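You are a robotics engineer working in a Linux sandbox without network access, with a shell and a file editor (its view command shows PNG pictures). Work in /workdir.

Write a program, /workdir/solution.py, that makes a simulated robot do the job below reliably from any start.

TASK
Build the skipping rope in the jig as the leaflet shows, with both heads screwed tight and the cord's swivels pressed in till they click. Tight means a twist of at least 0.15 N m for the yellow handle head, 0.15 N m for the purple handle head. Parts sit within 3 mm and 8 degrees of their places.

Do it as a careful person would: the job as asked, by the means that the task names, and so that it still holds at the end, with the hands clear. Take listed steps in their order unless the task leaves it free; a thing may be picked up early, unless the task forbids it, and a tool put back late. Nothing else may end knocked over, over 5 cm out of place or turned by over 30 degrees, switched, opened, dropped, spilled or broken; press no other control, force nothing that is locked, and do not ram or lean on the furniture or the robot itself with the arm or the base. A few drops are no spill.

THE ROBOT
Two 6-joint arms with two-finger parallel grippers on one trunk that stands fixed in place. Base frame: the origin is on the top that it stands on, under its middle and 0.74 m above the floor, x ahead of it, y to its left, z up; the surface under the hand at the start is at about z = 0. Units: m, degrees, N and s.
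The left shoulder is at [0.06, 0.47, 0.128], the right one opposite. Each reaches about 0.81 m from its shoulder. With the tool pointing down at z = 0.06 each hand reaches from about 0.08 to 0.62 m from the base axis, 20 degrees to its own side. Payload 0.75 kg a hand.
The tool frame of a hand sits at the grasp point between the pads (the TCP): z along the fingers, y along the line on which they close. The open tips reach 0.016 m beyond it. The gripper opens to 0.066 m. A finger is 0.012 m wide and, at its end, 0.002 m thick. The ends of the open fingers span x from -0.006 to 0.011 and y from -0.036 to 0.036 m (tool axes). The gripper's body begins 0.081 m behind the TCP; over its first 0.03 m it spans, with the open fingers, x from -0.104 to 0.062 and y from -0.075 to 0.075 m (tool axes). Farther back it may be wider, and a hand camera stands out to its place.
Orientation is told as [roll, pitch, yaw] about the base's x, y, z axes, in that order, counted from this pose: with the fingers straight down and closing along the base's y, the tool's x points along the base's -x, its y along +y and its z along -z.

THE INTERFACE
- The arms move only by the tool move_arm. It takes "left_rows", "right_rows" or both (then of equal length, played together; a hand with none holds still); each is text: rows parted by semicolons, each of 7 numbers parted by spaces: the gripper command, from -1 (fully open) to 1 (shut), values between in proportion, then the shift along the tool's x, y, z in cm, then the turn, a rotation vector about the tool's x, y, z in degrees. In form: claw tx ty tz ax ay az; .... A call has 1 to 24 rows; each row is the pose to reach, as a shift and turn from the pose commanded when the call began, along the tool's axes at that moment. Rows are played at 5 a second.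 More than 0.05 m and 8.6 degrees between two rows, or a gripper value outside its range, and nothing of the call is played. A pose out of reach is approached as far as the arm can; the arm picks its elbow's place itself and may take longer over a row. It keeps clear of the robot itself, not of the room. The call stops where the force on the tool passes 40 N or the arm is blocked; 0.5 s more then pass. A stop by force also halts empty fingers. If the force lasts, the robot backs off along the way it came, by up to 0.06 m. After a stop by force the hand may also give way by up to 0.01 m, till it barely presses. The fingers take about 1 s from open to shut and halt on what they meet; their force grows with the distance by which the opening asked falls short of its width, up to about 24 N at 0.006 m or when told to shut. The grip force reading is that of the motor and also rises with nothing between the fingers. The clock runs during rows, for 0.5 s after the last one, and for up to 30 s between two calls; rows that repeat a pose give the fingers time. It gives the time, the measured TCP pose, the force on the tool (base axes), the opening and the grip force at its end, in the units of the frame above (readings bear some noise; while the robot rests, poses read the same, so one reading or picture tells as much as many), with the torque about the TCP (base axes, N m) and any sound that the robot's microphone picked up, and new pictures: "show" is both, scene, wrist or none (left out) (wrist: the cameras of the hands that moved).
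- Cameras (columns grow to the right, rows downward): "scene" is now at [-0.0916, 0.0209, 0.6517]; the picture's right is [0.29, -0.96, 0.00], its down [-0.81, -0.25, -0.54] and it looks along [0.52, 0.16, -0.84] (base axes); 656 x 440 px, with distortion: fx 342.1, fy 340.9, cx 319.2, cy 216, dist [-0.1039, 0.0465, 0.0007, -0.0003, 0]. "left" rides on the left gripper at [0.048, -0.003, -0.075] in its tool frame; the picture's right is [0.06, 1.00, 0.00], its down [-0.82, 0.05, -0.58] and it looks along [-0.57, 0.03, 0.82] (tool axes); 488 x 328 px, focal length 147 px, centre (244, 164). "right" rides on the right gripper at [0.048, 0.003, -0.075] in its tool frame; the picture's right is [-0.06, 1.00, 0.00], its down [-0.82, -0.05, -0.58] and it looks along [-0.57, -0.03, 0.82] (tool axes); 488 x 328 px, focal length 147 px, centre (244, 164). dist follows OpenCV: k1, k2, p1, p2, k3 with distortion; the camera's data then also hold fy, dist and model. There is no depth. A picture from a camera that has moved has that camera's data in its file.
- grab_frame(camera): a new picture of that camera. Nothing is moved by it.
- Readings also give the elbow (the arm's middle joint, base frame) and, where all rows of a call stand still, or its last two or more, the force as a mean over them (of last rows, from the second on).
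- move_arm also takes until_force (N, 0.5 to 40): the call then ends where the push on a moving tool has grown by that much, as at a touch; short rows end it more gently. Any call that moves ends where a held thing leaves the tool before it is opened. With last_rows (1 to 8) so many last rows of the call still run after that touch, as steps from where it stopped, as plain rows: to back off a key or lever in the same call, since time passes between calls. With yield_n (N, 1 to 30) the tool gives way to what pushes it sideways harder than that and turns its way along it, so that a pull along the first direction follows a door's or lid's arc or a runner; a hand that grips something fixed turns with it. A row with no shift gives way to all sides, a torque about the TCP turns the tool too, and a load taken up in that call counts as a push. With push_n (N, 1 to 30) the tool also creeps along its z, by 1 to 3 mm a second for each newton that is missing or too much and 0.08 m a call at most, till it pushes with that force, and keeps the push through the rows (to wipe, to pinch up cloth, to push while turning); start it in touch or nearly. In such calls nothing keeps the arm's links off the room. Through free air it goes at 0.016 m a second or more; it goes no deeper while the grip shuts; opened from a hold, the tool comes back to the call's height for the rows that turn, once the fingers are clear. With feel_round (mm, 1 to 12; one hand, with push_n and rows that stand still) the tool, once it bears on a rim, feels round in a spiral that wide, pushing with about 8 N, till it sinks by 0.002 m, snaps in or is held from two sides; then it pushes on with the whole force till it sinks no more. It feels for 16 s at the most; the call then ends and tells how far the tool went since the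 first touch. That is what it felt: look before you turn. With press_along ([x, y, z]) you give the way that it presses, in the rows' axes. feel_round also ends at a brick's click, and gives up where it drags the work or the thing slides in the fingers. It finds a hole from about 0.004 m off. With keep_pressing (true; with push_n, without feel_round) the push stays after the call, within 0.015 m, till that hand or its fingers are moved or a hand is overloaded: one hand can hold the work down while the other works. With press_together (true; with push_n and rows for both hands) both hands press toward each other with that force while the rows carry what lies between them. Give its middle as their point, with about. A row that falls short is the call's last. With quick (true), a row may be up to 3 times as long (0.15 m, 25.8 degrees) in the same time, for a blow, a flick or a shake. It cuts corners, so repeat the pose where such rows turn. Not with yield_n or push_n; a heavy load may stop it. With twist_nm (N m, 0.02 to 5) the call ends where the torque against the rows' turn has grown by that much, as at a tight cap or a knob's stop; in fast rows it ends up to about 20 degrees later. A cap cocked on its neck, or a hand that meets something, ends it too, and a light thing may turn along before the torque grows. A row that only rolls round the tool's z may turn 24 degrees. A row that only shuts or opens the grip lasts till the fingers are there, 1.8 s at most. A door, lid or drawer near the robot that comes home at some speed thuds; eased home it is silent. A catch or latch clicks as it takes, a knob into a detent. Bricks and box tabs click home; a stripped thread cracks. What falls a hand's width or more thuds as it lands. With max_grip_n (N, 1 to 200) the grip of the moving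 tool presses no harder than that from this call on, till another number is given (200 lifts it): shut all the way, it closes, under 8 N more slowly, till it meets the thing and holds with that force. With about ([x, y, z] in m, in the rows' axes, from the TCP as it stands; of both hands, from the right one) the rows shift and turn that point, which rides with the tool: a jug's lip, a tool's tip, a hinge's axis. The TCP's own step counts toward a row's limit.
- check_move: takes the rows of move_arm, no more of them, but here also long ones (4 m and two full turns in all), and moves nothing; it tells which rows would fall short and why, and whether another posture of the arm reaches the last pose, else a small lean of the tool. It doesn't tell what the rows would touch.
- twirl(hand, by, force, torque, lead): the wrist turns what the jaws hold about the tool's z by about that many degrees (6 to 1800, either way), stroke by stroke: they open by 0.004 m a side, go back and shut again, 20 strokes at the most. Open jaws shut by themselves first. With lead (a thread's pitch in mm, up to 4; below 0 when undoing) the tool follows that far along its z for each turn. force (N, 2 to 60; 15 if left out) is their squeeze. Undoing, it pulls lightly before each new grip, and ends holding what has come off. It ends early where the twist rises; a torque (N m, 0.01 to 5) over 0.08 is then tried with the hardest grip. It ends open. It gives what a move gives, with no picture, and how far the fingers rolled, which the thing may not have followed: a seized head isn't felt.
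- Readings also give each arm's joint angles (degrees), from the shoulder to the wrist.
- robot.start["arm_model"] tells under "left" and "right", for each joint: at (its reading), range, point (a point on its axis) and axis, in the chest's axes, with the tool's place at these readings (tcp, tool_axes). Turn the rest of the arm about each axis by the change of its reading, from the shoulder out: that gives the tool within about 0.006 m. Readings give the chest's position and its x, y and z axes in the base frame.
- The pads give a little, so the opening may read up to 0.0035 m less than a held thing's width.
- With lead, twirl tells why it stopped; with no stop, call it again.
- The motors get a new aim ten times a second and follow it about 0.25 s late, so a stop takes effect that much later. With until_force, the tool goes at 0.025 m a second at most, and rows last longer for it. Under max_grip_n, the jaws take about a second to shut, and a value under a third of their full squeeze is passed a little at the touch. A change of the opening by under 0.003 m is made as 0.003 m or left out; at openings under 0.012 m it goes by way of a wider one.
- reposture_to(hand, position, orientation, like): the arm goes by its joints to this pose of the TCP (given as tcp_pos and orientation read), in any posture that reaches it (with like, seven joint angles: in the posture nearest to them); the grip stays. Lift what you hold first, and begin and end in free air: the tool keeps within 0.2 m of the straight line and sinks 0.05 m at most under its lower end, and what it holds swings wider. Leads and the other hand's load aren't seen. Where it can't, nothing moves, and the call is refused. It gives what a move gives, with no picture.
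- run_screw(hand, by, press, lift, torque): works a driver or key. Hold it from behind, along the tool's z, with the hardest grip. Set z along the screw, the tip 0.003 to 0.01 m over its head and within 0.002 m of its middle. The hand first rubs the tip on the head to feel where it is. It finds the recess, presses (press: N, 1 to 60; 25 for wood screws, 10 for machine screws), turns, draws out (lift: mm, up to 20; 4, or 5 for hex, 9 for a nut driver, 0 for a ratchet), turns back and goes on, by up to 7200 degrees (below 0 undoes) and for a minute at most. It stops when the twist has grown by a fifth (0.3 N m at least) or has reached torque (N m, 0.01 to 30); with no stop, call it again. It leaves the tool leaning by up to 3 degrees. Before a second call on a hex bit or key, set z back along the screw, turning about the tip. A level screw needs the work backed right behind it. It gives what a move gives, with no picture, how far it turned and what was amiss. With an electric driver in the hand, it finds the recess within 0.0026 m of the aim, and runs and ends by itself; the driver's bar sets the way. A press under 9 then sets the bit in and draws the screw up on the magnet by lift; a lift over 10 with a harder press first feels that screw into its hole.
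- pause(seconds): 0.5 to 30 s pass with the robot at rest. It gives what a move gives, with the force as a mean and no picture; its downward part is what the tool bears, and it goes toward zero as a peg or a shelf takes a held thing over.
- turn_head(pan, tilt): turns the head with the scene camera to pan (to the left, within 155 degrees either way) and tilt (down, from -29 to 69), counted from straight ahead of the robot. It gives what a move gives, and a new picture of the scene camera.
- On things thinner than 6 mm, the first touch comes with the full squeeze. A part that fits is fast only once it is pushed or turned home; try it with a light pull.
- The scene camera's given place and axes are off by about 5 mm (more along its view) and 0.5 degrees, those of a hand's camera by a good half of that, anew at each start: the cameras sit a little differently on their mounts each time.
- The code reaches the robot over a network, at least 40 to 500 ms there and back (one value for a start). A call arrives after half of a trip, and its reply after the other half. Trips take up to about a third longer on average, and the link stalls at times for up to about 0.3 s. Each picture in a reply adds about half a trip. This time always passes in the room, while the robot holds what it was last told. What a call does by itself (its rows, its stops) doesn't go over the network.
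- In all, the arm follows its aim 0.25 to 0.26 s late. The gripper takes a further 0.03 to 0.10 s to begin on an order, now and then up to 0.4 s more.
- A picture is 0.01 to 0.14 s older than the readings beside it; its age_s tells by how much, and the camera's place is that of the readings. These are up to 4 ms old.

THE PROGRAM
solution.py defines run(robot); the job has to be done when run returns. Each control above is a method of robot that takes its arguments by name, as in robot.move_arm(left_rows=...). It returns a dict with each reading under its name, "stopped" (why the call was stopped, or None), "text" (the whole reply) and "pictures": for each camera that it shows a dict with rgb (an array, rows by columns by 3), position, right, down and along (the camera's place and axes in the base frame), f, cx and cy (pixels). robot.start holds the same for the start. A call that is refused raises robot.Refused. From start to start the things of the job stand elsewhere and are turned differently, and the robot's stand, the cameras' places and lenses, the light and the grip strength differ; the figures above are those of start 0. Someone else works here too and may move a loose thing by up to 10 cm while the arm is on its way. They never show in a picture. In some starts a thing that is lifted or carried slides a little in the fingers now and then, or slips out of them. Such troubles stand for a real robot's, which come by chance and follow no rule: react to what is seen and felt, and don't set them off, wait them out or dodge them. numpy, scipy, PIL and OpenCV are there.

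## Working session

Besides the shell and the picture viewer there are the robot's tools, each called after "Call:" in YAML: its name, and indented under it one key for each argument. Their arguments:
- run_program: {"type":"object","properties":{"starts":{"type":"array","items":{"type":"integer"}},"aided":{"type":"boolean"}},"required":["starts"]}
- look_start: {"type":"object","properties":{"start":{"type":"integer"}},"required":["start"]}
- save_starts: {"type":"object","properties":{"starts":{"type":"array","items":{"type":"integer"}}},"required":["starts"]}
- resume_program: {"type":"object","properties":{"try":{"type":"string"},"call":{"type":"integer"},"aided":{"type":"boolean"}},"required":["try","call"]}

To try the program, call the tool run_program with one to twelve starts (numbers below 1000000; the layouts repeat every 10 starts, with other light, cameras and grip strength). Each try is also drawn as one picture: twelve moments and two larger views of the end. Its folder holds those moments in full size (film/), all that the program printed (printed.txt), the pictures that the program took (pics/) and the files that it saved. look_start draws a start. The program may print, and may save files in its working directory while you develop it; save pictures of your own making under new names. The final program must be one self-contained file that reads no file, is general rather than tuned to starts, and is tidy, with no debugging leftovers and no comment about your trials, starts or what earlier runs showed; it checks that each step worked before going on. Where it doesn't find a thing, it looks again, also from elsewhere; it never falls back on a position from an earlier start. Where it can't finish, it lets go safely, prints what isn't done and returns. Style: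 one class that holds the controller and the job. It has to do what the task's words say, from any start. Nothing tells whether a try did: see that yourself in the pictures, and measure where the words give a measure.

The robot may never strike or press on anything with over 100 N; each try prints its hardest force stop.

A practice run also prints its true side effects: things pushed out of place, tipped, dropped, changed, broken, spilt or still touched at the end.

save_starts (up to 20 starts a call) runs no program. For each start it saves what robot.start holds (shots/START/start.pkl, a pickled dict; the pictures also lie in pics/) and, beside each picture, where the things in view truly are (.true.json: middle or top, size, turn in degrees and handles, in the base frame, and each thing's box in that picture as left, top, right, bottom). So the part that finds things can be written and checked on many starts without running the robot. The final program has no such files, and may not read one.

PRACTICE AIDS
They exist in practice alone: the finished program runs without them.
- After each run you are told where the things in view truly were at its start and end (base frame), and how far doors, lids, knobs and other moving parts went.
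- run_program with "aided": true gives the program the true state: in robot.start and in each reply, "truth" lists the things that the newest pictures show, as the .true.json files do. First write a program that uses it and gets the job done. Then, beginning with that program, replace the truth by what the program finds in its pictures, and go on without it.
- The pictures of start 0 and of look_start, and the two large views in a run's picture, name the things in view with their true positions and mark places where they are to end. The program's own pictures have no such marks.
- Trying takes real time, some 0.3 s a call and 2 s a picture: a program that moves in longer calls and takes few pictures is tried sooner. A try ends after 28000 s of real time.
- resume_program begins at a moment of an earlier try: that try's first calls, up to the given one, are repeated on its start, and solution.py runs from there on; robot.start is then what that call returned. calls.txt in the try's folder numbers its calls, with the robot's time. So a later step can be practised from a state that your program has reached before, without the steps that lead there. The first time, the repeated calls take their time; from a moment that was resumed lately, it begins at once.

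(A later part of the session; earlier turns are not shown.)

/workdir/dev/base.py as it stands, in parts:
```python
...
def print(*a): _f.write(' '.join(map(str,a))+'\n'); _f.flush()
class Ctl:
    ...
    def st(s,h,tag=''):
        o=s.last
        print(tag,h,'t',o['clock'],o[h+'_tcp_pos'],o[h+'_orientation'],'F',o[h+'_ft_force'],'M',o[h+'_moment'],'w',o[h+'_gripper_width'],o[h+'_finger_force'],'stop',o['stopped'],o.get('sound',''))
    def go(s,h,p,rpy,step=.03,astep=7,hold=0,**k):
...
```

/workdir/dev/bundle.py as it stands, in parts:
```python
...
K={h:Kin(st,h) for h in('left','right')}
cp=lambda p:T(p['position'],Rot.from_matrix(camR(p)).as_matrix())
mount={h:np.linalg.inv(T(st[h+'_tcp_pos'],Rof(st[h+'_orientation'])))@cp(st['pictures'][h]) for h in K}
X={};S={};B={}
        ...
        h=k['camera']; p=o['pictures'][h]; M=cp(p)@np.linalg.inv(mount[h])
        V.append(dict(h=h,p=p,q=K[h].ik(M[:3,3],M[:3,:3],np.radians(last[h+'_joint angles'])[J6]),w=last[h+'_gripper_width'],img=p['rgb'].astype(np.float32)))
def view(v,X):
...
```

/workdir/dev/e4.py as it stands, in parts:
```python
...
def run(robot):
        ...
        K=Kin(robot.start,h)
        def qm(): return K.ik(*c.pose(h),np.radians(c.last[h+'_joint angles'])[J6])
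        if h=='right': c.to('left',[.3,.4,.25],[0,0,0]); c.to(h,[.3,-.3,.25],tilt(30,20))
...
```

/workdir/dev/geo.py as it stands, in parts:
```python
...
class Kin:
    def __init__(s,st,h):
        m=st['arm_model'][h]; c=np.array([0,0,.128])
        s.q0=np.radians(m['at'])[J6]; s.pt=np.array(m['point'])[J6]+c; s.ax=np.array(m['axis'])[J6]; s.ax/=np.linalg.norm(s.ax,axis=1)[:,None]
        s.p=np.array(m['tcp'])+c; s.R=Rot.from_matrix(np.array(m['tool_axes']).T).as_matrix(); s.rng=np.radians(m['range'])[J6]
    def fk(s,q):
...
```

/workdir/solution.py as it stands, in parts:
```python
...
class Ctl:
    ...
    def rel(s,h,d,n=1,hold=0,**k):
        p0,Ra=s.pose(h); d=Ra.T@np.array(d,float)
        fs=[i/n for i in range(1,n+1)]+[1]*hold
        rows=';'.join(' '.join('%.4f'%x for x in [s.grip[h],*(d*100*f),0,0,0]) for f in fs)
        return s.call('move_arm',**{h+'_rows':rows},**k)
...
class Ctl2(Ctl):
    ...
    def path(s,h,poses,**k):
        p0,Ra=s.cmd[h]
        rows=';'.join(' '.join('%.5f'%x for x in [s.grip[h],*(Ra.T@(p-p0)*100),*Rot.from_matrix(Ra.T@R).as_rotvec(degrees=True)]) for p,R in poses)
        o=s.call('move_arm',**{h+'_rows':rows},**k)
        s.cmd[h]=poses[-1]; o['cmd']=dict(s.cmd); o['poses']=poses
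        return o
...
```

```bash
cd /workdir; mkdir -p src; cat > src/a_head.py <<'EOF'
"""Builds the skipping rope in its jig, in the order of the leaflet.

One Kalman estimate holds the errors of both arms and of the cameras together
with the poses of all things. Each picture refines it by fitting the outlines of
the things' known shapes, and all moves are planned in the frame so corrected.
Lengths are in metres and angles in radians; a pose is a 4 x 4 matrix.
"""
import itertools
from types import SimpleNamespace as Record

import cv2
import numpy as np
from scipy.spatial.transform import Rotation

MM = 0.001
DEG = np.pi / 180
UP = np.array([0.0, 0.0, 1.0])
JOINTS = [0, 1, 3, 4, 5, 6]     # the real ones among the seven that are reported
FRICTION = np.array([0.18, 0.55, 0.42, 0.25, 0.22, 0.25]) * DEG     # how far each joint trails its aim
OPEN = 66 * MM


# ------------------------------------------------------------------ geometry

def turn(vector):
    """The rotation matrix of a rotation vector."""
    return cv2.Rodrigues(np.array(vector, float))[0]


def pose(position=(0, 0, 0), rotation=np.eye(3)):
    frame = np.eye(4)
    frame[:3, :3], frame[:3, 3] = rotation, position
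    return frame


def apply(frame, points):
    return np.asarray(points) @ frame[:3, :3].T + frame[:3, 3]


def gap(first, second):
    """The shift and the rotation vector that lead from one pose to another."""
    rotation = Rotation.from_matrix(second[:3, :3] @ first[:3, :3].T)
    return np.r_[second[:3, 3] - first[:3, 3], rotation.as_rotvec()]


def moved(frame, step):
    """A pose after a step of the kind that gap returns."""
    return pose(frame[:3, 3] + step[:3], turn(step[3:6]) @ frame[:3, :3])


def raised(frame, height):
    return pose(height * UP) @ frame


def standing(position, heading=0.0):
    return pose(position, turn(heading * UP))


def pointing(position, heading, lean=0.0):
    """A tool pose with the fingers down, or leaning out towards the heading."""
    return pose(position, turn(heading * UP) @ turn([0, -lean, 0]) @ np.diag([-1.0, 1.0, -1.0]))


def bearing(vector):
    return np.arctan2(vector[1], vector[0])


def tilt(frame):
    return np.arccos(np.clip(frame[2, 2], -1, 1))


def wrapped(angle, period=2 * np.pi):
    return (angle + period / 2) % period - period / 2


def length(vectors):
    return np.linalg.norm(vectors, axis=-1)


# -------------------------------------------------------------------- shapes

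def lathe(*profile):
    """Points of a round solid, from (radius, height) pairs in mm."""
    angles = np.linspace(0, 2 * np.pi, 48, endpoint=False)
    return np.array([[r * np.cos(a), r * np.sin(a), z] for r, z in profile for a in angles]) * MM


def block(xs, ys, zs):
    """Corners of a box, from its extents in mm."""
    return np.array(list(itertools.product(xs, ys, zs))) * MM


# A shape is a list of convex pieces, each with the tone by which its outline is found:
# "own" is the thing's colour, "any" takes whatever contrast there is, and None only hides others.
SHAPES = {
    "jig": [(block((-85, 85), (-34.8, 34.8), (25.9,)), "any"),
            (block((-63.3, -32.7), (-30.2, -19.7), (26,)), "yellow"),
            (block((32.7, 63.3), (-30.2, -19.7), (26,)), "purple")],
    "rack": [(block((-120.2, 110.2), (-30.1, 30.1), (0, 20.2)), "wood")],
    "core": [(lathe((15, 20), (15, 24)), "own"),
             (lathe((7.9, 24), (7.9, 125), (6.3, 137)), "own"),
             (block((-11, 11), (-11, 11), (0, 20)), "own")],
    "ring": [(lathe((13.5, 0), (15, 1.5), (15, 15.5), (13.5, 17)), "own")],
    "counter": [(lathe((16.2, 0), (16.2, 34)), "any"), (lathe((9, 34)), "any")],
    "head": [(lathe((15.6, 0), (15.6, 35), (12.3, 38)), "own")],
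    "swivel": [(lathe((7.5, 9), (8.4, 10.5), (8.4, 25.7), (6, 30)), "own")],
}
FINGER = np.array([[7.8, 3.47, 16], [17.71, 21.7, -30], [-2.61, 0.84, 15], [-21.85, 5.92, -40]]) * MM
KNUCKLE = np.vstack([block((-24, 25), (6, 46), (-42, -62)), FINGER[[1, 3]]])
PALM = block((-45, 35), (-75, 75), (-78, -200))
HEIGHT = {"core": 137 * MM, "ring": 17 * MM, "counter": 34 * MM, "head": 38 * MM, "swivel": 30 * MM}
POCKET = {"yellow": np.array([-48, 0, 6]) * MM, "purple": np.array([48, 0, 6]) * MM}
RACK_SLOTS = {"core": np.array([[-90, 0, 4], [-30, 0, 4]]) * MM, "swivel": np.array([[30, 0, 11], [90, 0, 11]]) * MM}

# How things look from above: (tone, heights, middle, half sizes, corner radius, wall), in mm.
FOOTPRINTS = {
    "jig": [("yellow", (26,), (-48, -25), (15, 5), 0, 9), ("purple", (26,), (48, -25), (15, 5), 0, 9)],
    "rack": [("wood", (2, 19), (-5, 0), (115, 30), 0, 12), ("purple", (26,), (-90, 0), (0, 0), 15, 15)],
    "ring": [("own", (3, 15), (0, 0), (0, 0), 15, 6)],
    "head": [("own", (3, 19, 35), (0, 0), (0, 0), 15, 10)],
    "counter": [("white", (34,), (0, 0), (0, 0), 16, 6)],
}
TONES = ["yellow", "purple", "wood", "dark", "any"]


# ------------------------------------------------------------------ pictures

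def tone_of(colours, tone):
    """How much white-balanced colours have of a tone, from 0 to 1."""
    red, green, blue = np.moveaxis(colours, -1, 0)
    level = np.maximum(np.maximum(red, green), blue) + 20
    if tone == "yellow":
        amount = (np.minimum(green, red) - blue) / level * 2 - 0.2
    elif tone == "purple":
        amount = (np.minimum(1.15 * red, blue) - green) / level / 0.3
    elif tone == "wood":
        amount = (red - blue) / level / 0.3
    elif tone == "white":
        amount = (np.minimum(np.minimum(red, green), blue) - 110) / 110
    else:
        amount = (150 - level) / 70
    return np.clip(amount, 0, 1)


def sample(image, pixels, method=cv2.INTER_LINEAR):
    """The image's values at a two-dimensional array of pixel positions."""
    return cv2.remap(image, pixels.astype(np.float32), None, method, borderMode=cv2.BORDER_REPLICATE)


def project(view, points):
    """Pixels of points that are given in the camera's own frame."""
    flat = points[..., :2] / np.maximum(points[..., 2:], MM)
    x, y = flat[..., 0], flat[..., 1]
    k1, k2, p1, p2, k3 = view.distortion
    r2 = np.minimum(x * x + y * y, 4)
    skew = np.stack([2 * p1 * x * y + p2 * (r2 + 2 * x * x), p1 * (r2 + 2 * y * y) + 2 * p2 * x * y], -1)
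    return (flat * (1 + r2 * (k1 + r2 * (k2 + r2 * k3)))[..., None] + skew) * view.focal + view.centre


def in_picture(view, pixels):
    return np.all((pixels > 4) & (pixels < np.array(view.image.shape[1::-1]) - 5), axis=-1)


def trace(view, points):
    """The outline of a convex piece in the camera's frame: evenly spaced points with their normals."""
    pixels = project(view, points)
    order = cv2.convexHull(pixels.astype(np.float32), returnPoints=False)[:, 0]
    corners, starts, ends = pixels[order], points[order], points[np.roll(order, -1)]
    sides = np.roll(corners, -1, 0) - corners
    spans = length(sides) + 1e-9
    normals = sides[:, ::-1] * [1, -1] / spans[:, None]
    walked = np.r_[0, np.cumsum(spans)]
    stops = np.linspace(0, walked[-1], int(np.clip(walked[-1] / 2, 12, 160)), endpoint=False)
    side = np.searchsorted(walked, stops, "right") - 1
    share = (stops - walked[side]) / spans[side]
    share = share * starts[side, 2] / (share * starts[side, 2] + (1 - share) * ends[side, 2])
    spots = starts[side] + share[:, None] * (ends - starts)[side]
    return Record(spots=spots, pixels=project(view, spots), normals=normals[side], depth=length(points).mean(),
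                  walls=np.c_[normals, -(normals * corners).sum(1)], low=corners.min(0), high=corners.max(0))


def covered(outline, pixels, margin):
    return (pixels @ outline.walls[:, :2].T + outline.walls[:, 2]).max(-1) < margin


def find_edges(image, outline, reach):
    """For each point of an outline: how far out the edge lies, in pixels, and whether there is one."""
    offsets = np.arange(-reach - 3, reach + 3.01, 0.25)
    strips = sample(image, outline.pixels[:, None] + outline.normals[:, None] * offsets[:, None], cv2.INTER_CUBIC)
    levels = strips / 70 if outline.tone == "any" else tone_of(strips, outline.tone)
    at = np.arange(12, len(offsets) - 12)
    contrast = levels[:, at - 3] + levels[:, at - 6] - levels[:, at + 3] - levels[:, at + 6]
    if outline.tone == "any":
        contrast = length(contrast)
    best = at[contrast.argmax(1)]
    window = np.arange(len(best))[:, None], best[:, None] + np.arange(-9, 10)

    def halfway(values):
        rise = (values - values[:, :1]) / (values[:, -1:] - values[:, :1] + 1e-6)
        return offsets[best + 9] + 0.125 - np.clip(2 * rise - 0.5, 0, 1).sum(1) / 4

    colours = strips[window]
    edges = halfway((colours * (colours[:, -2] - colours[:, 1])[:, None]).sum(2))
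    if outline.tone in POCKET:
        edges = (edges + halfway(levels[window])) / 2
    return edges, (contrast.max(1) > 0.65) & (best > at[0]) & (best < at[-1])


EOF
cat > src/b_est.py <<'EOF'
class RopeBuilder:
    """The controller of both arms, the estimate of the scene, and the job."""

    def __init__(self, robot):
        self.robot = robot
        self.state, self.covariance = np.zeros(0), np.zeros((0, 0))
        self.shake = self.reserve(6)
        self.things = []
        self.overview = self.new_camera("scene", None, [4 * MM, 4 * MM, 7 * MM] + [0.5 * DEG] * 3)
        self.left, self.right = self.hands = [self.new_hand(side) for side in ("left", "right")]
        self.jig = self.rack = None
        self.take_readings(robot.start)
        for hand in self.hands:
            hand.aim = hand.joints.copy()

    def new_camera(self, name, hand, doubt):
        camera = Record(name=name, kind="camera", parent=hand, slot=self.reserve(6), rest=None,
                        edge_bias=self.reserve(len(TONES)), balance=None)
        self.forget(camera.slot, doubt)
        self.forget(camera.edge_bias, 0.2)
        self.state[camera.edge_bias] = -0.45, -0.35, -0.35, 0.3, 0
        return camera

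    def new_hand(self, side):
        start = self.robot.start
        model, chest = start["arm_model"][side], np.array(start["chest position"])
        axes = np.array(model["axis"])[JOINTS]
        tool = pose(model["tcp"] + chest, Rotation.from_matrix(np.transpose(model["tool_axes"])).as_matrix())
        hand = Record(name=side, kind="hand", parent=None, slot=self.reserve(9), rest=tool, jaws=OPEN,
                      pivots=np.array(model["point"])[JOINTS] + chest, axes=axes / length(axes)[:, None],
                      rest_joints=np.radians(model["at"])[JOINTS], limits=np.radians(model["range"])[JOINTS])
        self.forget(hand.slot, [0.7 * DEG] * 3 + [2.5 * DEG] * 3 + [5 * MM] * 3)
        hand.camera = self.new_camera(side, hand, [2 * MM] * 3 + [0.3 * DEG] * 3)
        hand.camera.rest = np.linalg.inv(self.reported_tool(hand, start)) @ self.reported_camera(start["pictures"][side])
        return hand

    # -------------------------------------------------------------- kinematics

    @staticmethod
    def forward(hand, joints):
        """The tool's pose at these joint angles, and the pivots and axes of the joints."""
        frame, pivots, axes = np.eye(4), [], []
        for pivot, axis, angle in zip(hand.pivots, hand.axes, joints - hand.rest_joints):
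            pivots.append(apply(frame, pivot))
            axes.append(frame[:3, :3] @ axis)
            rotation = turn(axis * angle)
            frame = frame @ pose(pivot - rotation @ pivot, rotation)
        return frame @ hand.rest, np.array(pivots), np.array(axes)

    def inverse(self, hand, goal, joints):
        """The joint angles near the given ones that reach a pose, or None."""
        for _ in range(25):
            tool, pivots, axes = self.forward(hand, joints)
            error = gap(tool, goal)
            if np.abs(error).max() < 1e-5:
                return joints
            jacobian = np.c_[np.cross(axes, tool[:3, 3] - pivots), axes]
            step = np.linalg.solve(jacobian @ jacobian.T + 1e-7 * np.eye(6), jacobian @ error)
            joints = joints + step * min(1, 0.4 / np.abs(step).max())
        return None

    def joints_for(self, hand, goal, near):
        """The readings at which the tool truly is at the goal, or None."""
        offsets, shift = np.split(self.state[hand.slot], [6])
        joints = self.inverse(hand, pose(-shift) @ goal, near + offsets)
        return None if joints is None else joints - offsets

    @staticmethod
    def reported_tool(hand, reply):
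        rotation = Rotation.from_euler("xyz", reply[hand.name + "_orientation"], degrees=True).as_matrix()
        return pose(reply[hand.name + "_tcp_pos"], rotation) @ pointing((0, 0, 0), 0)

    @staticmethod
    def reported_camera(picture):
        axes = np.transpose([picture["right"], picture["down"], picture["along"]])
        return pose(picture["position"], Rotation.from_matrix(axes).as_matrix())

    def refine_joints(self, hand, tool):
        """Poses are reported more finely than joint angles."""
        joints = self.inverse(hand, tool, hand.joints)
        if joints is not None and np.abs(joints - hand.joints).max() < 2 * DEG:
            hand.joints = joints

    def take_readings(self, reply):
        for hand in self.hands:
            hand.joints = np.radians(reply[hand.name + "_joint angles"])[JOINTS]
            self.refine_joints(hand, self.reported_tool(hand, reply))
            hand.opening = reply[hand.name + "_gripper_width"]
            hand.force = np.array(reply[hand.name + "_ft_force"])
        return reply

    # ---------------------------------------------------------------- estimate

    def reserve(self, size):
        self.state = np.r_[self.state, np.zeros(size)]
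        self.covariance = np.pad(self.covariance, (0, size))
        return np.arange(len(self.state) - size, len(self.state))

    def forget(self, slot, doubt):
        self.state[slot] = self.covariance[slot] = self.covariance[:, slot] = 0
        self.loosen(slot, doubt)

    def loosen(self, slot, doubt):
        self.covariance[slot, slot] += np.square(doubt)

    def new_thing(self, kind, colour, parent, rest, doubt):
        thing = Record(name=f"{colour or ''} {kind}".strip(), kind=kind, colour=colour, slot=self.reserve(6),
                       support=0.0, shown=0.0)
        self.things.append(thing)
        self.attach(thing, parent, rest, doubt)
        return thing

    def attach(self, thing, parent, rest, doubt):
        """Puts a thing at a pose in its parent's frame; doubt is in mm and degrees along that frame's axes."""
        thing.parent, thing.rest = parent, rest
        self.forget(thing.slot, np.multiply(doubt, [MM] * 3 + [DEG] * 3))

    def hand_over(self, thing, parent, doubt):
        """Gives a thing another parent and leaves it where it is."""
        self.attach(thing, parent, np.linalg.inv(self.where(parent)) @ self.where(thing), doubt)

    def local(self, node, values):
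        if node.kind == "hand":
            return pose(values[6:]) @ self.forward(node, node.joints + values[:6])[0]
        if node.kind == "camera":
            return node.rest @ moved(np.eye(4), values + self.state[self.shake])
        return moved(node.rest, values)

    def where(self, node):
        """The estimated pose of a thing, a hand or a camera."""
        if node is None:
            return np.eye(4)
        return self.where(node.parent) @ self.local(node, self.state[node.slot])

    def sway(self, node):
        """How a node moves with each entry of the state: shift at the origin and rotation, 6 x n."""
        if node is None:
            return np.zeros((6, len(self.state)))
        sway, parent = self.sway(node.parent), self.where(node.parent)
        values = self.state[node.slot]
        back = np.linalg.inv(parent @ self.local(node, values))
        for index, nudge in zip(node.slot, 1e-6 * np.eye(len(values))):
            change = parent @ self.local(node, values + nudge) @ back
            sway[:, index] = 1e6 * change[[0, 1, 2, 2, 0, 1], [3, 3, 3, 1, 2, 0]]
        if node.kind == "camera":
            sway[:, self.shake] = sway[:, node.slot]
        return sway

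    # ------------------------------------------------------------------ vision

    def snap(self, camera):
        """Takes a picture, balanced in colour on the table."""
        picture = self.robot.grab_frame(camera=camera.name)["pictures"][camera.name]
        if camera.parent:
            self.refine_joints(camera.parent, self.reported_camera(picture) @ np.linalg.inv(camera.rest))
        else:
            camera.rest = self.reported_camera(picture)
        self.forget(self.shake, [0.15 * MM] * 3 + [0.05 * DEG] * 3)
        view = Record(camera=camera, image=picture["rgb"].astype(np.float32),
                      focal=np.array([picture["f"], picture.get("fy", picture["f"])]),
                      centre=np.array([picture["cx"], picture["cy"]]) - 0.5, distortion=picture.get("dist", np.zeros(5)))
        if camera.balance is None:
            table = block(range(150, 520, 10), range(-300, 600, 10), (0,))
            pixels = project(view, apply(np.linalg.inv(self.where(camera)), table))
            colours = sample(view.image, pixels[None, in_picture(view, pixels)])[0]
            colours = colours[colours[:, 1] > 80]
            camera.balance = np.float32([0.895, 1, 1.08] / np.median(colours / colours[:, 1:2], axis=0))
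        view.image *= camera.balance
        return view

    def pieces(self):
        """Every convex piece in the scene: its owner, its points in the owner's frame, and its tone."""
        for thing in self.things:
            for points, tone in SHAPES[thing.kind]:
                yield thing, points, thing.colour if tone == "own" else tone
        for hand in self.hands:
            for mirror in ([1, 1, 1], [1, -1, 1]):
                yield hand, (FINGER + [0, hand.opening / 2, 0]) * mirror, "dark"
                yield hand, (KNUCKLE + [0, hand.opening / 2, 0]) * mirror, None
            yield hand, PALM, None
            tool, pivots, _ = self.forward(hand, hand.joints)
            for link in ([1, 2], [2, 4]):
                ends = apply(np.linalg.inv(tool), pivots[link])
                yield hand, (ends[:, None] + block(*[(-28, 28)] * 3)).reshape(-1, 3), None

    def outlines(self, view):
        """The outlines that the picture should show, with how their pixels depend on the state."""
        eye = self.where(view.camera)
        back, places, sways, traced = np.linalg.inv(eye), {}, {}, []
        for owner, points, tone in self.pieces():
            if id(owner) not in places:
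                places[id(owner)] = back @ self.where(owner)
            points = apply(places[id(owner)], points)
            if points[:, 2].min() > 15 * MM:
                outline = trace(view, points)
                outline.owner, outline.tone = owner, tone
                traced.append(outline)
        eye_sway, shown = self.sway(view.camera), []
        for outline in traced:
            owner = outline.owner
            if outline.tone is None or (owner.kind == "hand" and owner is not view.camera.parent):
                continue
            clear = in_picture(view, outline.pixels)
            if owner.kind == "hand":
                along = apply(np.linalg.inv(places[id(owner)]), outline.spots)[:, 2]
                clear &= (np.abs(along + 7 * MM) < 20 * MM) & (owner.jaws > 40 * MM)
            else:
                for other in traced:
                    if self.hides(other, outline):
                        clear &= ~covered(other, outline.pixels, 2.0)
            if clear.sum() < 5:
                continue
            if id(owner) not in sways:
                sways[id(owner)] = self.sway(owner) - eye_sway
            spots, pixels = outline.spots[clear], outline.pixels[clear]
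            slope = np.stack([(project(view, spots + 1e-6 * axis) - pixels) * 1e6 for axis in eye[:3, :3]], -1)
            lever = np.concatenate([slope, np.cross(apply(eye, spots)[:, None], slope)], -1)
            shown.append(Record(owner=owner, tone=outline.tone, pixels=pixels, normals=outline.normals[clear],
                                share=clear.mean(), lever=lever, sway=sways[id(owner)]))
        return shown

    @staticmethod
    def hides(other, outline):
        """Whether one piece may cover another's edge, or blend with it."""
        if other is outline or np.any(other.low > outline.high + 2) or np.any(other.high < outline.low - 2):
            return False
        if other.tone == outline.tone and outline.tone in POCKET:
            return True
        if other.owner is outline.owner or other.owner.kind in ("jig", "rack"):
            return False
        return outline.owner.kind in ("jig", "rack") or other.depth < outline.depth

    def align(self, view):
        """Finds a rough fit among random draws from the estimate, where the doubt is too wide for edges."""
        outlines = [o for o in self.outlines(view) if o.tone in ("yellow", "purple", "wood")]
        if not outlines:
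            return
        values, vectors = np.linalg.eigh(self.covariance)
        root = vectors * np.sqrt(np.maximum(values, 0))
        drift = np.concatenate([o.lever[::3] @ (o.sway @ root) for o in outlines])
        if np.percentile(np.sqrt(np.square(drift).sum((1, 2))), 97) < 1.5:
            return
        modes = np.linalg.svd(drift.reshape(-1, len(root)), full_matrices=False)[2][:6].T
        pixels, normals = (np.concatenate([getattr(o, key)[::3] for o in outlines]) for key in ("pixels", "normals"))
        tones = np.concatenate([[o.tone] * len(o.pixels[::3]) for o in outlines])
        best, random = np.zeros(6), np.random.default_rng(0)
        for spread, blur in ((1.3, 3.0), (0.5, 2.5), (0.25, 2.0), (0.12, 1.5), (0.06, 1.0)):
            draws = best + spread * np.r_[np.zeros((1, 6)), random.standard_normal((1200, 6))]
            trial = pixels + np.moveaxis(drift @ modes @ draws.T, -1, 0)
            scores = -0.15 * np.square(draws).sum(1)
            for tone in set(tones):
                level, mine = cv2.GaussianBlur(tone_of(view.image, tone), (0, 0), blur), tones == tone
                step = 1.3 * blur * normals[mine]
                scores += (sample(level, trial[:, mine] - step) - sample(level, trial[:, mine] + step)).sum(1)
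            best = draws[scores.argmax()]
        self.state = self.state + root @ modes @ best

    def fit(self, view):
        """Updates the estimate from a picture, and notes for each thing how much of it shows and agrees."""
        prior, unit = self.state.copy(), np.eye(len(self.state))
        self.align(view)
        for reach in (5.0, 3.0, 2.0, 1.5):
            information, pull, counts = 0 * unit, 0 * prior, {}
            for outline in self.outlines(view):
                bias = view.camera.edge_bias[TONES.index(outline.tone)]
                outline.pixels = outline.pixels + self.state[bias] * outline.normals
                edges, found = find_edges(view.image, outline, reach)
                tally = [np.sum(found & (np.abs(edges) < 1)), len(found), len(found) / outline.share]
                counts[id(outline.owner)] = counts.get(id(outline.owner), 0) + np.array(tally)
                if found.mean() < 0.4:
                    continue
                noise = 0.25 * reach
                weights = found / (noise ** 2 + edges ** 2)
                # The points of one outline share a small error in place and in size.
                shared = 0.13 * np.c_[outline.normals, np.ones(len(edges))]
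                weighted = shared * weights[:, None]
                weights = np.diag(weights) - weighted @ np.linalg.solve(np.eye(3) + shared.T @ weighted, weighted.T)
                lever = np.c_[np.einsum("pi,pij->pj", outline.normals, outline.lever), np.ones(len(edges))]
                sway = np.vstack([outline.sway, unit[bias]])
                information += sway.T @ (lever.T @ weights @ lever) @ sway
                pull += sway.T @ (lever.T @ weights @ edges)
            covariance = np.linalg.solve(unit + self.covariance @ information, self.covariance)
            self.state = prior + covariance @ (pull + information @ (self.state - prior))
        self.covariance = (covariance + covariance.T) / 2
        for thing in self.things:
            agreeing, clear, whole = counts.get(id(thing), (0, 0, 1))
            thing.support, thing.shown = agreeing / max(clear, 1), clear / whole
        return view

    def look(self, camera):
        return self.fit(self.snap(camera))

    def search(self, view, kind, colour=None):
        """Places on the table that look like a standing thing of this kind: (score, pose), the best first."""
        step = 2.0
        xs, ys = np.arange(40, 680, step), np.arange(-380, 780, step)
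        ground = np.stack(np.meshgrid(xs, ys, [0.0], indexing="ij"), -1)[:, :, 0]
        back = np.linalg.inv(self.where(view.camera))

        def plan(height):
            pixels = project(view, apply(back, (ground + height * UP) * MM))
            return sample(view.image, pixels) * in_picture(view, pixels)[..., None]

        def mean_over(image, mask):
            return cv2.filter2D(image, -1, np.float32(mask / mask.sum()))

        footprint = FOOTPRINTS[kind]
        layers = [np.min([tone_of(plan(z), colour if tone == "own" else tone) for z in heights], 0)
                  for tone, heights, *_ in footprint]
        round_part = kind in HEIGHT
        span = np.arange(-12, 13) * step if round_part else np.arange(-68, 69) * step
        around = np.stack(np.meshgrid(span, span, indexing="ij"), -1)
        headings = [0.0] if round_part else np.arange(-180, 180, 3) * DEG
        best, best_heading = np.full(ground.shape[:2], -1.0), np.zeros(ground.shape[:2])
        for heading in headings:
            contrasts = []
            for layer, (_, _, middle, half, radius, wall) in zip(layers, footprint):
                beyond = np.abs(around @ turn(heading * UP)[:2, :2] - middle) - half
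                out = length(np.maximum(beyond, 0)) + np.minimum(beyond.max(-1), 0) - radius
                contrasts.append(mean_over(layer, (out < -1) & (out > -wall)) - mean_over(layer, (out > 2) & (out < 7)))
            score = np.sqrt(np.prod(np.maximum(contrasts, 0), 0)) if len(contrasts) > 1 else contrasts[0]
            best_heading[score > best], best = heading, np.maximum(best, score)
        if round_part:
            top = plan(HEIGHT[kind] / MM)
            top = top.max(-1) * tone_of(top, colour or "white") + 1
            hole = 1 - mean_over(top, np.abs(length(around) - 5.5) < 1.5) / mean_over(top, np.abs(length(around) - 11.5) < 1.5)
            best *= np.clip(2.5 - 5 * hole if kind == "head" else 5 * hole - 0.75, 0, 1)
        peaks = np.argwhere((best > 0.25) & (best == cv2.dilate(best, np.ones((13, 13)))))
        peaks = sorted(map(tuple, peaks), key=lambda at: -best[at])
        return [(best[at], standing(ground[at] * MM, best_heading[at])) for at in peaks]

EOF
cat > dev/t1.py <<'EOF'
import pickle, json, sys, time
exec(open('src/a_head.py').read()+open('src/b_est.py').read())
np.set_printoptions(precision=3, suppress=True, linewidth=220)
class Fake:
    def __init__(s,st): s.start=st
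    def grab_frame(s,camera): return s.start
for i in range(20):
    st=pickle.load(open(f'shots/{i}/start.pkl','rb')); T=json.load(open(f'shots/{i}/pics/000_scene.true.json'))['things']
    b=RopeBuilder(Fake(st)); v=b.snap(b.overview); s=f'{i} '; t0=time.time()
    for k in ('jig','rack'):
        r=b.search(v,k); s+='%s %.2f/%.2f %s %.0f '%(k,r[0][0],r[1][0] if len(r)>1 else 0,r[0][1][:2,3],bearing(r[0][1][:,0])/DEG)
    for k,c in [('ring','yellow'),('ring','purple'),('head','yellow'),('head','purple'),('counter',None)]:
        X=np.array([t['centre'][:2] for t in T if t['name'].endswith(k) and (c or '') in t['name']])
        r=b.search(v,k,c); good=[sc for sc,p in r if length(X-p[:2,3]).min()<.022]; bad=[sc for sc,p in r if length(X-p[:2,3]).min()>=.022]
        s+='| %s%s %d %.2f/%.2f '%((c or ' ')[0],k[0],len(good),min(good+[9]),max(bad+[0]))
    print(s,'%.1fs'%(time.time()-t0))
EOF
python3 dev/t1.py
```

```text
0 jig 0.72/0.51 [0.34  0.142] -90 rack 0.84/0.39 [ 0.186 -0.102] -57 | yr 5 0.75/0.00 | pr 5 0.77/0.00 | yh 1 0.73/0.38 | ph 1 0.67/0.66 |  c 1 0.66/0.26  8.1s
1 jig 0.71/0.49 [0.34  0.136] -90 rack 0.83/0.40 [ 0.176 -0.084] -129 | yr 5 0.49/0.00 | pr 5 0.37/0.26 | yh 1 0.75/0.43 | ph 1 0.66/0.58 |  c 1 0.64/0.00  8.5s
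2 jig 0.65/0.53 [0.344 0.142] -90 rack 0.84/0.42 [ 0.176 -0.128] -114 | yr 4 0.47/0.00 | pr 5 0.69/0.00 | yh 1 0.49/0.40 | ph 1 0.67/0.56 |  c 1 0.58/0.29  10.3s
3 jig 0.67/0.54 [0.332 0.134] -90 rack 0.83/0.42 [ 0.284 -0.164] -93 | yr 5 0.27/0.00 | pr 5 0.70/0.00 | yh 1 0.69/0.41 | ph 1 0.70/0.57 |  c 1 0.57/0.00  7.6s
4 jig 0.73/0.53 [0.334 0.148] -90 rack 0.83/0.49 [ 0.32 -0.13] -78 | yr 5 0.64/0.00 | pr 5 0.78/0.00 | yh 1 0.76/0.41 | ph 1 0.69/0.53 |  c 1 0.67/0.00  7.7s
5 jig 0.78/0.53 [0.332 0.136] -90 rack 0.84/0.41 [ 0.278 -0.152] -66 | yr 5 0.69/0.00 | pr 5 0.80/0.27 | yh 1 0.74/0.47 | ph 1 0.69/0.64 |  c 1 0.56/0.00  7.6s
6 jig 0.72/0.53 [0.34  0.148] -90 rack 0.83/0.42 [ 0.316 -0.148] -99 | yr 4 0.40/0.00 | pr 5 0.42/0.00 | yh 1 0.73/0.44 | ph 1 0.65/0.55 |  c 1 0.78/0.00  7.4s
7 jig 0.80/0.59 [0.352 0.142] -90 rack 0.83/0.44 [ 0.176 -0.138] -96 | yr 5 0.73/0.00 | pr 5 0.78/0.27 | yh 1 0.74/0.43 | ph 1 0.72/0.62 |  c 1 0.43/0.00  7.6s
8 jig 0.80/0.60 [0.288 0.142] -90 rack 0.82/0.43 [ 0.296 -0.132] -90 | yr 5 0.76/0.00 | pr 5 0.81/0.00 | yh 1 0.72/0.42 | ph 1 0.73/0.61 |  c 1 0.77/0.00  7.4s
9 jig 0.66/0.52 [0.344 0.142] -90 rack 0.82/0.44 [ 0.178 -0.114] -114 | yr 4 0.33/0.00 | pr 5 0.62/0.00 | yh 1 0.69/0.42 | ph 1 0.64/0.62 |  c 1 0.59/0.00  7.6s
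10 jig 0.71/0.52 [0.338 0.138] -90 rack 0.80/0.41 [ 0.188 -0.106] -57 | yr 5 0.65/0.00 | pr 5 0.71/0.00 | yh 1 0.71/0.35 | ph 1 0.64/0.62 |  c 1 0.75/0.00  7.8s
11 jig 0.65/0.49 [0.344 0.142] -90 rack 0.80/0.39 [ 0.184 -0.076] -129 | yr 5 0.32/0.00 | pr 5 0.37/0.00 | yh 1 0.72/0.42 | ph 1 0.65/0.55 |  c 1 0.72/0.29  7.0s
12 jig 0.69/0.53 [0.344 0.136] -90 rack 0.79/0.41 [ 0.174 -0.136] -114 | yr 3 0.61/0.00 | pr 5 0.68/0.25 | yh 1 0.60/0.45 | ph 1 0.59/0.63 |  c 1 0.40/0.00  7.5s
13 jig 0.76/0.58 [0.332 0.128] -90 rack 0.81/0.42 [ 0.286 -0.174] -93 | yr 3 0.65/0.71 | pr 5 0.75/0.26 | yh 1 0.75/0.44 | ph 1 0.68/0.54 |  c 1 0.39/0.00  7.3s
14 jig 0.61/0.52 [0.336 0.15 ] -90 rack 0.82/0.50 [ 0.322 -0.128] -78 | yr 2 0.38/0.00 | pr 5 0.66/0.00 | yh 1 0.68/0.40 | ph 1 0.62/0.53 |  c 1 0.68/0.27  7.5s
15 jig 0.71/0.51 [0.334 0.138] -90 rack 0.83/0.41 [ 0.28 -0.15] -66 | yr 5 0.36/0.00 | pr 5 0.73/0.00 | yh 1 0.68/0.45 | ph 1 0.64/0.62 |  c 1 0.69/0.00  7.3s
16 jig 0.65/0.52 [0.344 0.134] -90 rack 0.84/0.45 [ 0.318 -0.162] -99 | yr 3 0.33/0.00 | pr 5 0.35/0.00 | yh 1 0.69/0.43 | ph 1 0.64/0.53 |  c 1 0.79/0.00  7.4s
17 jig 0.72/0.56 [0.338 0.134] -90 rack 0.83/0.45 [ 0.164 -0.144] -96 | yr 5 0.66/0.00 | pr 5 0.65/0.27 | yh 1 0.73/0.43 | ph 1 0.71/0.65 |  c 1 0.63/0.00  7.5s
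18 jig 0.80/0.59 [0.284 0.132] -90 rack 0.82/0.43 [ 0.29 -0.14] -90 | yr 5 0.61/0.00 | pr 5 0.73/0.26 | yh 1 0.72/0.43 | ph 1 0.70/0.55 |  c 1 0.55/0.00  7.6s
19 jig 0.80/0.61 [0.34 0.14] -90 rack 0.84/0.42 [ 0.172 -0.12 ] -114 | yr 5 0.79/0.00 | pr 5 0.79/0.26 | yh 1 0.78/0.45 | ph 1 0.72/0.64 |  c 1 0.64/0.00  7.5s
```

```bash
cd /workdir; cat > src/c_move.py <<'EOF'
    # ------------------------------------------------------------------ motion

    def play(self, hand, aims, **options):
        """Sends an arm through a list of joint aims."""
        origin = np.linalg.inv(self.forward(hand, hand.aim)[0])
        rows = []
        for aim in aims:
            step = gap(np.eye(4), origin @ self.forward(hand, aim)[0])
            rows.append(" ".join(f"{v:.4f}" for v in (1 - 2 * hand.jaws / OPEN, *step[:3] * 100, *step[3:] / DEG)))
        reply = self.take_readings(self.robot.move_arm(**{hand.name + "_rows": ";".join(rows)}, **options))
        hand.aim = hand.joints if reply["stopped"] or "push_n" in options else aims[-1]
        return reply

    def follow(self, hand, track, **options):
        """Moves an arm along joint readings, aiming ahead by what the joints' friction takes."""
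        track = np.array([hand.joints, *track])
        lead, aims = np.clip(hand.aim - hand.joints, -FRICTION / 2, FRICTION / 2), []
        for before, joints in zip(track, track[1:]):
            lead = np.clip(lead + 8 * (joints - before), -0.8 * FRICTION, 0.8 * FRICTION)
            aims.append(joints + lead)
        for first in range(0, len(aims), 24):
            reply = self.play(hand, aims[first:first + 24], **options)
            if reply["stopped"]:
                return reply
        sliding = np.abs(lead) > 0.75 * FRICTION
        hand.aim = hand.aim + 0.6 * sliding * (hand.joints - track[-1])
        return reply

    def heading_of(self, hand, tool):
        """A tool's heading, counted so that it lies within half a turn of the arm's own direction."""
        outward = bearing(tool[:3, 3] - hand.pivots[0])
        return outward + wrapped(bearing(tool[:, 1]) - 90 * DEG - outward)

    def line(self, hand, start, goal, joints, pace=30 * MM):
        """Joint readings along a straight line that eases in and out, or None if it is out of reach."""
        first, last = self.heading_of(hand, start), self.heading_of(hand, goal)
        step = gap(start, moved(goal, np.r_[0, 0, 0, (first - last) * UP]))
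        angle = abs(last - first) + length(step[3:])
        count = int(1.6 * max(length(step[:3]) / pace, angle / (7 * DEG))) + 2
        track = []
        for share in (1 - np.cos(np.linspace(0, np.pi, count + 1)[1:])) / 2:
            waypoint = moved(moved(start, share * step), np.r_[0, 0, 0, share * (last - first) * UP])
            joints = self.joints_for(hand, waypoint, joints)
            if joints is None:
                return None
            track.append(joints)
        return track

    def glide(self, hand, goal, pace=30 * MM, **options):
        track = self.line(hand, self.where(hand), goal, hand.joints, pace)
        if track is None:
            raise RuntimeError(f"the {hand.name} hand cannot reach {goal[:3, 3].round(3)}")
        return self.follow(hand, track, **options)

    def travel(self, hand, goal, height):
        """Goes up to a height, across, and down to the goal."""
        start = self.where(hand)
        if start[2, 3] < height - 10 * MM:
            self.glide(hand, raised(start, height - start[2, 3]))
        if goal[2, 3] < height - 10 * MM:
            self.glide(hand, raised(goal, height - goal[2, 3]))
        self.glide(hand, goal)

    def nudge(self, hand, change):
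        """Turns some joints by small angles, while friction holds the others."""
        before, lead = hand.joints, hand.aim - hand.joints
        way = np.sign(change) * (np.abs(change) > 0.05 * DEG)
        lead = np.where(way, way * np.maximum(way * lead, 0.6 * FRICTION), np.clip(lead, -FRICTION / 3, FRICTION / 3))
        self.play(hand, [before + lead + share * change * np.abs(way) for share in (0.2, 0.6, 1)])
        sliding = way * (hand.joints - before) > 0.07 * DEG
        hand.aim = hand.aim + 0.6 * sliding * (hand.joints + 0.8 * way * FRICTION - hand.aim)

    def settle(self, hand, goal, point=(0, 0, 0), within=0.6 * MM):
        """Brings a point that rides with the tool exactly over where it is when the tool is at the goal."""
        target = self.joints_for(hand, goal, hand.joints)
        for _ in range(14):
            error = apply(goal, point) - apply(self.where(hand), point)
            change = target - hand.joints
            rough = np.abs(change) > np.array([0.25, 0.3, 0.35, 0.9, 0.9, 1.0]) * DEG
            if not rough.any() and length(error[:2]) < within and abs(error[2]) < 1.2 * MM:
                break
            tool, pivots, axes = self.forward(hand, hand.joints)
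            levers = np.cross(axes, apply(tool, point) - pivots)
            change *= rough
            change[3:5] = 0
            fine = [1, 3, 4] if abs((error - change @ levers)[2]) > 0.8 * MM else [3, 4]
            count = len(fine)
            change[fine] += np.linalg.solve(levers[fine, :count].T, (error - change @ levers)[:count])
            self.nudge(hand, change)

    def set_jaws(self, hand, width, force=200):
        hand.jaws = width
        return self.play(hand, [hand.aim] * (1 if width else 5), max_grip_n=force)

EOF
cat > src/d_job.py <<'EOF'
    def survey(self):
        self.travel(self.left, pointing((0.3, 0.36, 0.25), -20 * DEG), 0.25)
        self.travel(self.right, pointing((0.3, -0.3, 0.25), 20 * DEG), 0.25)
        self.take_readings(self.robot.turn_head(pan=20, tilt=58))
        view = self.snap(self.overview)
        flat = [10, 10, 0, 0, 0, 3]
        self.jig = self.new_thing("jig", None, None, self.search(view, "jig")[0][1], flat)
        self.rack = self.new_thing("rack", None, None, self.search(view, "rack")[0][1], flat)
        self.core, self.swivel = {}, {}
        for slot, colour in zip(RACK_SLOTS["core"], ("purple", "yellow")):
            self.core[colour] = self.new_thing("core", colour, self.rack, pose(slot), [0.5, 0.5, 0.2, 0.5, 0.5, 0])
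        for slot, colour in zip(RACK_SLOTS["swivel"], ("yellow", "purple")):
            self.swivel[colour] = self.new_thing("swivel", colour, self.rack, pose(slot), [0.5, 0.5, 0.2, 1, 1, 0])
        for colour in POCKET:
            for score, place in self.search(view, "ring", colour)[:5]:
                if score > 0.45:
                    self.new_thing("ring", colour, None, place, [10, 10, 0, 0, 0, 0])
        self.fit(view)
        jig, rack = self.where(self.jig)[:3, 3], self.where(self.rack)[:3, 3]
        self.look(self.left.camera)
        for goal in (pointing((0.34, 0.45, 0.17), 30 * DEG), pointing((0.3, 0.3, 0.16), -100 * DEG),
                     pointing(jig + (0, 0.03, 0.12), -20 * DEG), pointing(jig + (-0.02, 0.05, 0.12), -55 * DEG, 25 * DEG),
                     pointing((0.36, 0.36, 0.2), 0)):
            self.glide(self.left, goal)
            view = self.look(self.left.camera)
        for goal in (pointing(rack + (0.02, -0.02, 0.24), 20 * DEG), pointing(rack + (0, 0, 0.2), 100 * DEG),
                     pointing(jig + (-0.03, -0.1, 0.2), 40 * DEG, 10 * DEG)):
            self.glide(self.right, goal)
            self.look(self.right.camera)
        self.glide(self.right, pointing((0.3, -0.4, 0.25), 20 * DEG))
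        return view

EOF
cat > dev/wrap.py <<'EOF'

# ======================= development wrapper =======================
import pickle, os, time, copy, traceback
np.set_printoptions(precision=1, suppress=True, linewidth=220)
_f=open('out.txt','w')
def log(*a): _f.write(' '.join(' '.join(map(str,a)).split())+'\n'); _f.flush()
def ps(M): return f'{M[:3,3]*1e3} t{np.array([M[0,2],M[1,2]])/DEG} h{bearing(M[:,0])/DEG:.0f}'
class Spy:
    def __init__(s,r): s.r=r; s.n=0; s.start=r.start; s.Refused=r.Refused; s.truth=r.start.get('truth'); s.calls=open('rc.txt','w')
    def __getattr__(s,name):
        def call(**k):
            o=getattr(s.r,name)(**k); s.n+=1
            if o.get('truth') and o.get('pictures'): s.truth=o['truth']
            if 'clock' in o:
                h=k.get('hand') or ('right' if 'right_rows' in k else 'left'); s.last=o
                extra=[l for l in o['text'].split('\n') if not l.startswith(('clock','left_','right_','chest','head pan','left joints','right joints'))]
                line=f"{s.n} {o['clock']} {name} {h} { {a:b for a,b in k.items() if 'rows' not in a and a!='hand'} } {o[h+'_tcp_pos']} F{o[h+'_ft_force']} M{o[h+'_moment']} w{o[h+'_gripper_width']} g{o[h+'_finger_force']} {extra or ''}"
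                s.calls.write(line+'\n'); s.calls.flush()
                if extra or o['stopped'] or name=='twirl' or 'push_n' in k: log('  >',line)
            return o
        return call
class Dev(RopeBuilder):
    def fit(self,view,*a,**k):
        os.makedirs('ov',exist_ok=True); n=self.robot.n
        r=self.robot; self.robot=None; im=view.image; view.image=im.astype(np.float16); pickle.dump((self.__dict__,view,a,k),open(f'ov/{n:03d}.pkl','wb')); self.robot=r; view.image=im
        out=super().fit(view,*a,**k)
        im=cv2.resize(np.clip(view.image[...,::-1],0,255).astype(np.uint8),None,fx=3,fy=3,interpolation=cv2.INTER_CUBIC)
        for o in self.outlines(view):
            e,f=find_edges(view.image,o,1.5)
            for u,g in zip(o.pixels,f): cv2.circle(im,tuple(np.round((u+.5)*3-.5).astype(int).tolist()),1,(0,255,0) if g else (0,0,255),-1)
        cv2.imwrite(f'ov/{n:03d}.jpg',im)
        log(' look',n,view.camera.name,' '.join(f'{(t.colour or " ")[0]}{t.kind[:3]}:{t.support:.1f}' for t in self.things if t.shown>.3 and (t.support<.6 or t.parent in self.hands)))
        return out
    def settle(self,hand,goal,point=(0,0,0),*a,**k):
        n=self.robot.n; r=super().settle(hand,goal,point,*a,**k)
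        log(' settle',self.robot.n-n,'calls err',(apply(self.where(hand),point)-apply(goal,point))*1e3,gap(goal,self.where(hand))[3:]/DEG); return r
    def mark(self,name):
        r=self.robot; self.robot=None; pickle.dump(self.__dict__,open(f'ck_{r.n}.pkl','wb')); self.robot=r; log('MARK',name,r.n)
    def calib(self):
        sd=np.sqrt(np.diag(self.covariance))
        for h in self.hands:
            i=np.r_[h.slot,h.camera.slot]; u=np.r_[[1/DEG]*6,[1e3]*6,[1/DEG]*3]
            log(h.name,(self.state[i]*u).round(2).tolist(),'sd',(sd[i]*u).round(2).tolist(),self.state[h.camera.edge_bias].round(2).tolist())
def resume(robot,path):
    b=Dev.__new__(Dev); b.__dict__=pickle.load(open('/workdir/runs/'+path,'rb')); b.robot=Spy(robot); b.robot.n=int(path.split('_')[-1][:-4]); return b
EOF
sed -i 's/(t.support<.6 or t.parent in self.hands)/(t.support<.6 or (t.parent and t.parent.kind=="hand"))/' dev/wrap.py
cat > dev/x1.py <<'EOF'
def run(robot):
    b=Dev(Spy(robot)); L=b.left
    b.survey(); b.calib(); b.mark('survey')
    for col in ('purple','yellow'):
        core=b.core[col]; C=b.where(core); az=bearing(C[:3,3]-L.pivots[0])
        g=lambda:pointing(apply(b.where(core),[0,0,.095]),az,32*DEG)
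        b.set_jaws(L,.045); b.travel(L,g()@pose((0,0,-.05)),.21); b.look(L.camera)
        b.glide(L,g()); b.settle(L,g(),within=.001); b.look(L.camera)
        b.set_jaws(L,0); log('grip',L.opening); b.hand_over(core,L,[1,1,1,2,2,2]); log('in hand',ps(core.rest))
        b.glide(L,raised(b.where(L),.045),pace=.01); b.look(L.camera); log('in hand',ps(b.local(core,b.state[core.slot])))
        def goal(h):
            J=b.where(b.jig); rel=b.local(core,b.state[core.slot]); nat=bearing(J[:3,3]-L.pivots[0])
            return min([J@standing(POCKET[col]+h*UP,k*np.pi/2)@np.linalg.inv(rel) for k in range(4)],key=lambda G:abs(b.heading_of(L,G)-nat))
        b.glide(L,goal(.04)); b.glide(L,goal(.026)); b.look(L.camera); b.look(b.overview); rel=b.local(core,b.state[core.slot]); log('in hand',ps(rel))
        b.settle(L,goal(.024),rel[:3,3])
        b.glide(L,goal(-.002),pace=.004,until_force=8); log('placed',ps(np.linalg.inv(b.where(b.jig))@b.where(core)),L.force)
        b.set_jaws(L,.045); b.attach(core,b.jig,pose(POCKET[col]),[.5,.5,1,1,1,0]); b.glide(L,b.where(L)@pose((0,0,-.05))); b.look(L.camera); log('core',ps(b.local(core,b.state[core.slot])))
    b.travel(L,pointing((.3,.33,.2),-.3),.2); b.look(L.camera); b.calib(); b.mark('cores')
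EOF
cat > dev/mk.sh <<'EOF'
cd /workdir; cat src/a_head.py src/b_est.py src/c_move.py src/d_job.py dev/wrap.py dev/$1.py > solution.py; python3 -m py_compile solution.py
EOF
sh dev/mk.sh x1
```

```text
(no output)
```

Call:
run_program:
  starts: [18]
  aided: true

```text
start 18: the program ran to its end; ended at 133 s after 74 calls; force stops 0; side effects: none; picture: runs/007_start18/film.png
truly, at the start (base frame, m): yellow handle core middle [0.292, -0.102, 0.072], turned -92.0 degrees; purple handle core middle [0.294, -0.042, 0.072], turned -92.0 degrees; purple foam ring middle [0.195, 0.508, 0.009], turned -107.0 degrees; yellow foam ring middle [0.266, 0.476, 0.009], turned -101.0 degrees; purple foam ring middle [0.179, 0.195, 0.009], turned -50.0 degrees; yellow foam ring middle [0.217, 0.251, 0.009], turned -61.0 degrees; yellow foam ring middle [0.226, 0.305, 0.009], turned -107.0 degrees; purple foam ring middle [0.334, 0.406, 0.009], turned -89.0 degrees; yellow foam ring middle [0.291, 0.603, 0.009], turned -103.0 degrees; purple foam ring middle [0.352, 0.209, 0.009], turned -82.0 degrees; yellow foam ring middle [0.319, 0.533, 0.009], turned -82.0 degrees; purple foam ring middle [0.375, 0.349, 0.009], turned -68.0 degrees; skip counter middle [0.428, 0.362, 0.017], turned -85.0 degrees; yellow handle head middle [0.425, 0.303, 0.019], turned -85.0 degrees; yellow swivel middle [0.29, -0.162, 0.026], turned -92.0 degrees; purple handle head middle [0.388, 0.475, 0.019], turned -81.0 degrees
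truly, at the end (base frame, m): yellow handle core middle [0.201, 0.039, 0.012], turned -160.0 degrees; purple handle core middle [0.288, 0.092, 0.076], turned -90.0 degrees; purple foam ring middle [0.195, 0.508, 0.009], turned -107.0 degrees; yellow foam ring middle [0.266, 0.476, 0.009], turned -101.0 degrees; purple foam ring middle [0.179, 0.195, 0.009], turned -50.0 degrees; yellow foam ring middle [0.217, 0.251, 0.009], turned -61.0 degrees; yellow foam ring middle [0.226, 0.305, 0.009], turned -107.0 degrees; purple foam ring middle [0.334, 0.406, 0.009], turned -89.0 degrees; yellow foam ring middle [0.291, 0.603, 0.009], turned -103.0 degrees; purple foam ring middle [0.352, 0.209, 0.009], turned -82.0 degrees; yellow foam ring middle [0.319, 0.533, 0.009], turned -82.0 degrees; purple foam ring middle [0.375, 0.349, 0.009], turned -68.0 degrees; skip counter middle [0.428, 0.362, 0.017], turned -85.0 degrees; yellow handle head middle [0.425, 0.303, 0.019], turned -85.0 degrees; yellow swivel middle [0.29, -0.162, 0.026], turned -92.0 degrees; purple handle head middle [0.388, 0.475, 0.019], turned -81.0 degrees
solution.py:705: RuntimeWarning: invalid value encountered in sqrt
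  sd=np.sqrt(np.diag(self.covariance))
```

```bash
cd /workdir; cat runs/007*/out.txt
```

```text
look 5 scene pswi:0.3
look 6 left
look 8 left
look 11 left
look 13 left
look 15 left
look 17 left
look 19 right pswi:0.5
look 21 right jig:0.6
look 23 right
left [0.34, -0.38, -0.04, -0.46, -1.85, 1.52, -9.72, -3.55, -2.18, -0.39, -0.46, -0.47, -0.27, -0.16, 0.05] sd [0.24, 0.12, 0.14, 0.04, 0.14, 0.09, 2.39, 2.02, 0.8, 0.13, 0.13, 0.3, 0.04, 0.06, 0.04] [-0.45, -0.13, -0.35, 0.36, -0.09]
right [0.11, 0.08, 0.39, -0.39, 0.18, -4.27, -1.53, -4.86, 3.66, -0.77, 1.4, -2.33, -0.17, 0.16, 0.12] sd [0.24, 0.17, 0.26, 0.08, 0.24, 0.13, 3.29, 2.04, 1.54, 0.18, 0.2, 0.46, 0.06, 0.08, 0.05] [-0.73, -0.52, -0.16, 0.31, 0.06]
MARK survey 25
look 29 left
settle 0 calls err [ 0.3 0.4 -1.2] [ 0.2 -0.2 -0. ]
look 31 left
grip 0.0146
in hand [50. -0.9 78.8] t[-30.3 0.3] h-150
look 34 left pcor:0.8
in hand [50.8 -0.8 78.8] t[-30.7 0.6] h-150
look 37 left pcor:0.8 ycor:0.0
look 38 scene pcor:1.0
in hand [50.7 -0.9 78.7] t[-30.7 0.6] h-151
settle 3 calls err [-0.4 -0.1 -0.7] [ 0.3 -0.2 -0.3]
> 42 86.3 move_arm left {'until_force': 8} [0.2918, 0.0934, 0.1116] F[-1.0, -0.8, -0.2] M[-0.15, -0.13, -0.03] w0.0146 g31.7 ["stopped in row 8 (left hand): the force on the tool changed by as much as was asked; the commanded pose now lies on the row's line, as far along as the tool got"]
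placed [51. 1. 22.3] t[-0.5 -0.4] h-0 [-1. -0.8 -0.2]
look 45 left
core [48.2 -0.1 6.6] t[0.8 0.4] h-0
look 50 left
settle 1 calls err [ 0.2 -1. 0.8] [-0.2 0.2 -0.2]
look 53 left pswi:0.5
grip 0.0143
in hand [52.1 0.7 80.2] t[-30.4 -0.3] h-153
look 56 left ycor:0.8
in hand [53.2 0.8 81. ] t[-30.2 -0.4] h-154
> 57 109.5 move_arm left {} [0.2901, 0.1874, 0.1423] F[2.5, -1.7, -0.7] M[-0.01, -0.07, 0.02] w0.0 g24.7 ['heard: thud', 'stopped in row 17 (left hand): the held thing left the tool; the commanded pose is now the measured one']
look 59 left ycor:0.0
look 60 scene
in hand [53.2 0.8 81. ] t[-30.2 -0.4] h-154
settle 7 calls err [-0.3 -0.5 0.2] [ 0. 0.1 -0.2]
placed [-47.5 -0.7 3.5] t[0. 0.1] h-0 [0.6 0.1 0.8]
look 71 left ycor:0.0
core [-48. 0. 6.] t[0. 0.] h0
look 74 left ycor:0.0
left [0.24, -0.23, 0.02, -0.44, -2.04, 1.37, -9.87, -3.7, -0.78, -0.37, -0.48, -0.38, -0.22, -0.17, 0.06] sd [0.23, 0.04, 0.07, 0.03, 0.08, 0.05, 2.37, 1.99, 0.52, 0.09, 0.08, 0.18, 0.03, 0.04, 0.03] [-0.46, -0.16, -0.54, 0.43, -0.11]
right [0.12, -0.01, 0.35, -0.45, 0.26, -4.22, -1.82, -4.51, 2.8, -0.75, 1.39, -2.33, -0.17, 0.15, 0.12] sd [0.24, 0.15, 0.24, 0.07, 0.22, 0.13, 3.24, 2.02, 1.42, 0.18, 0.2, 0.45, 0.06, 0.08, 0.05] [-0.74, -0.5, -0.16, 0.31, 0.07]
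MARK cores 74
```

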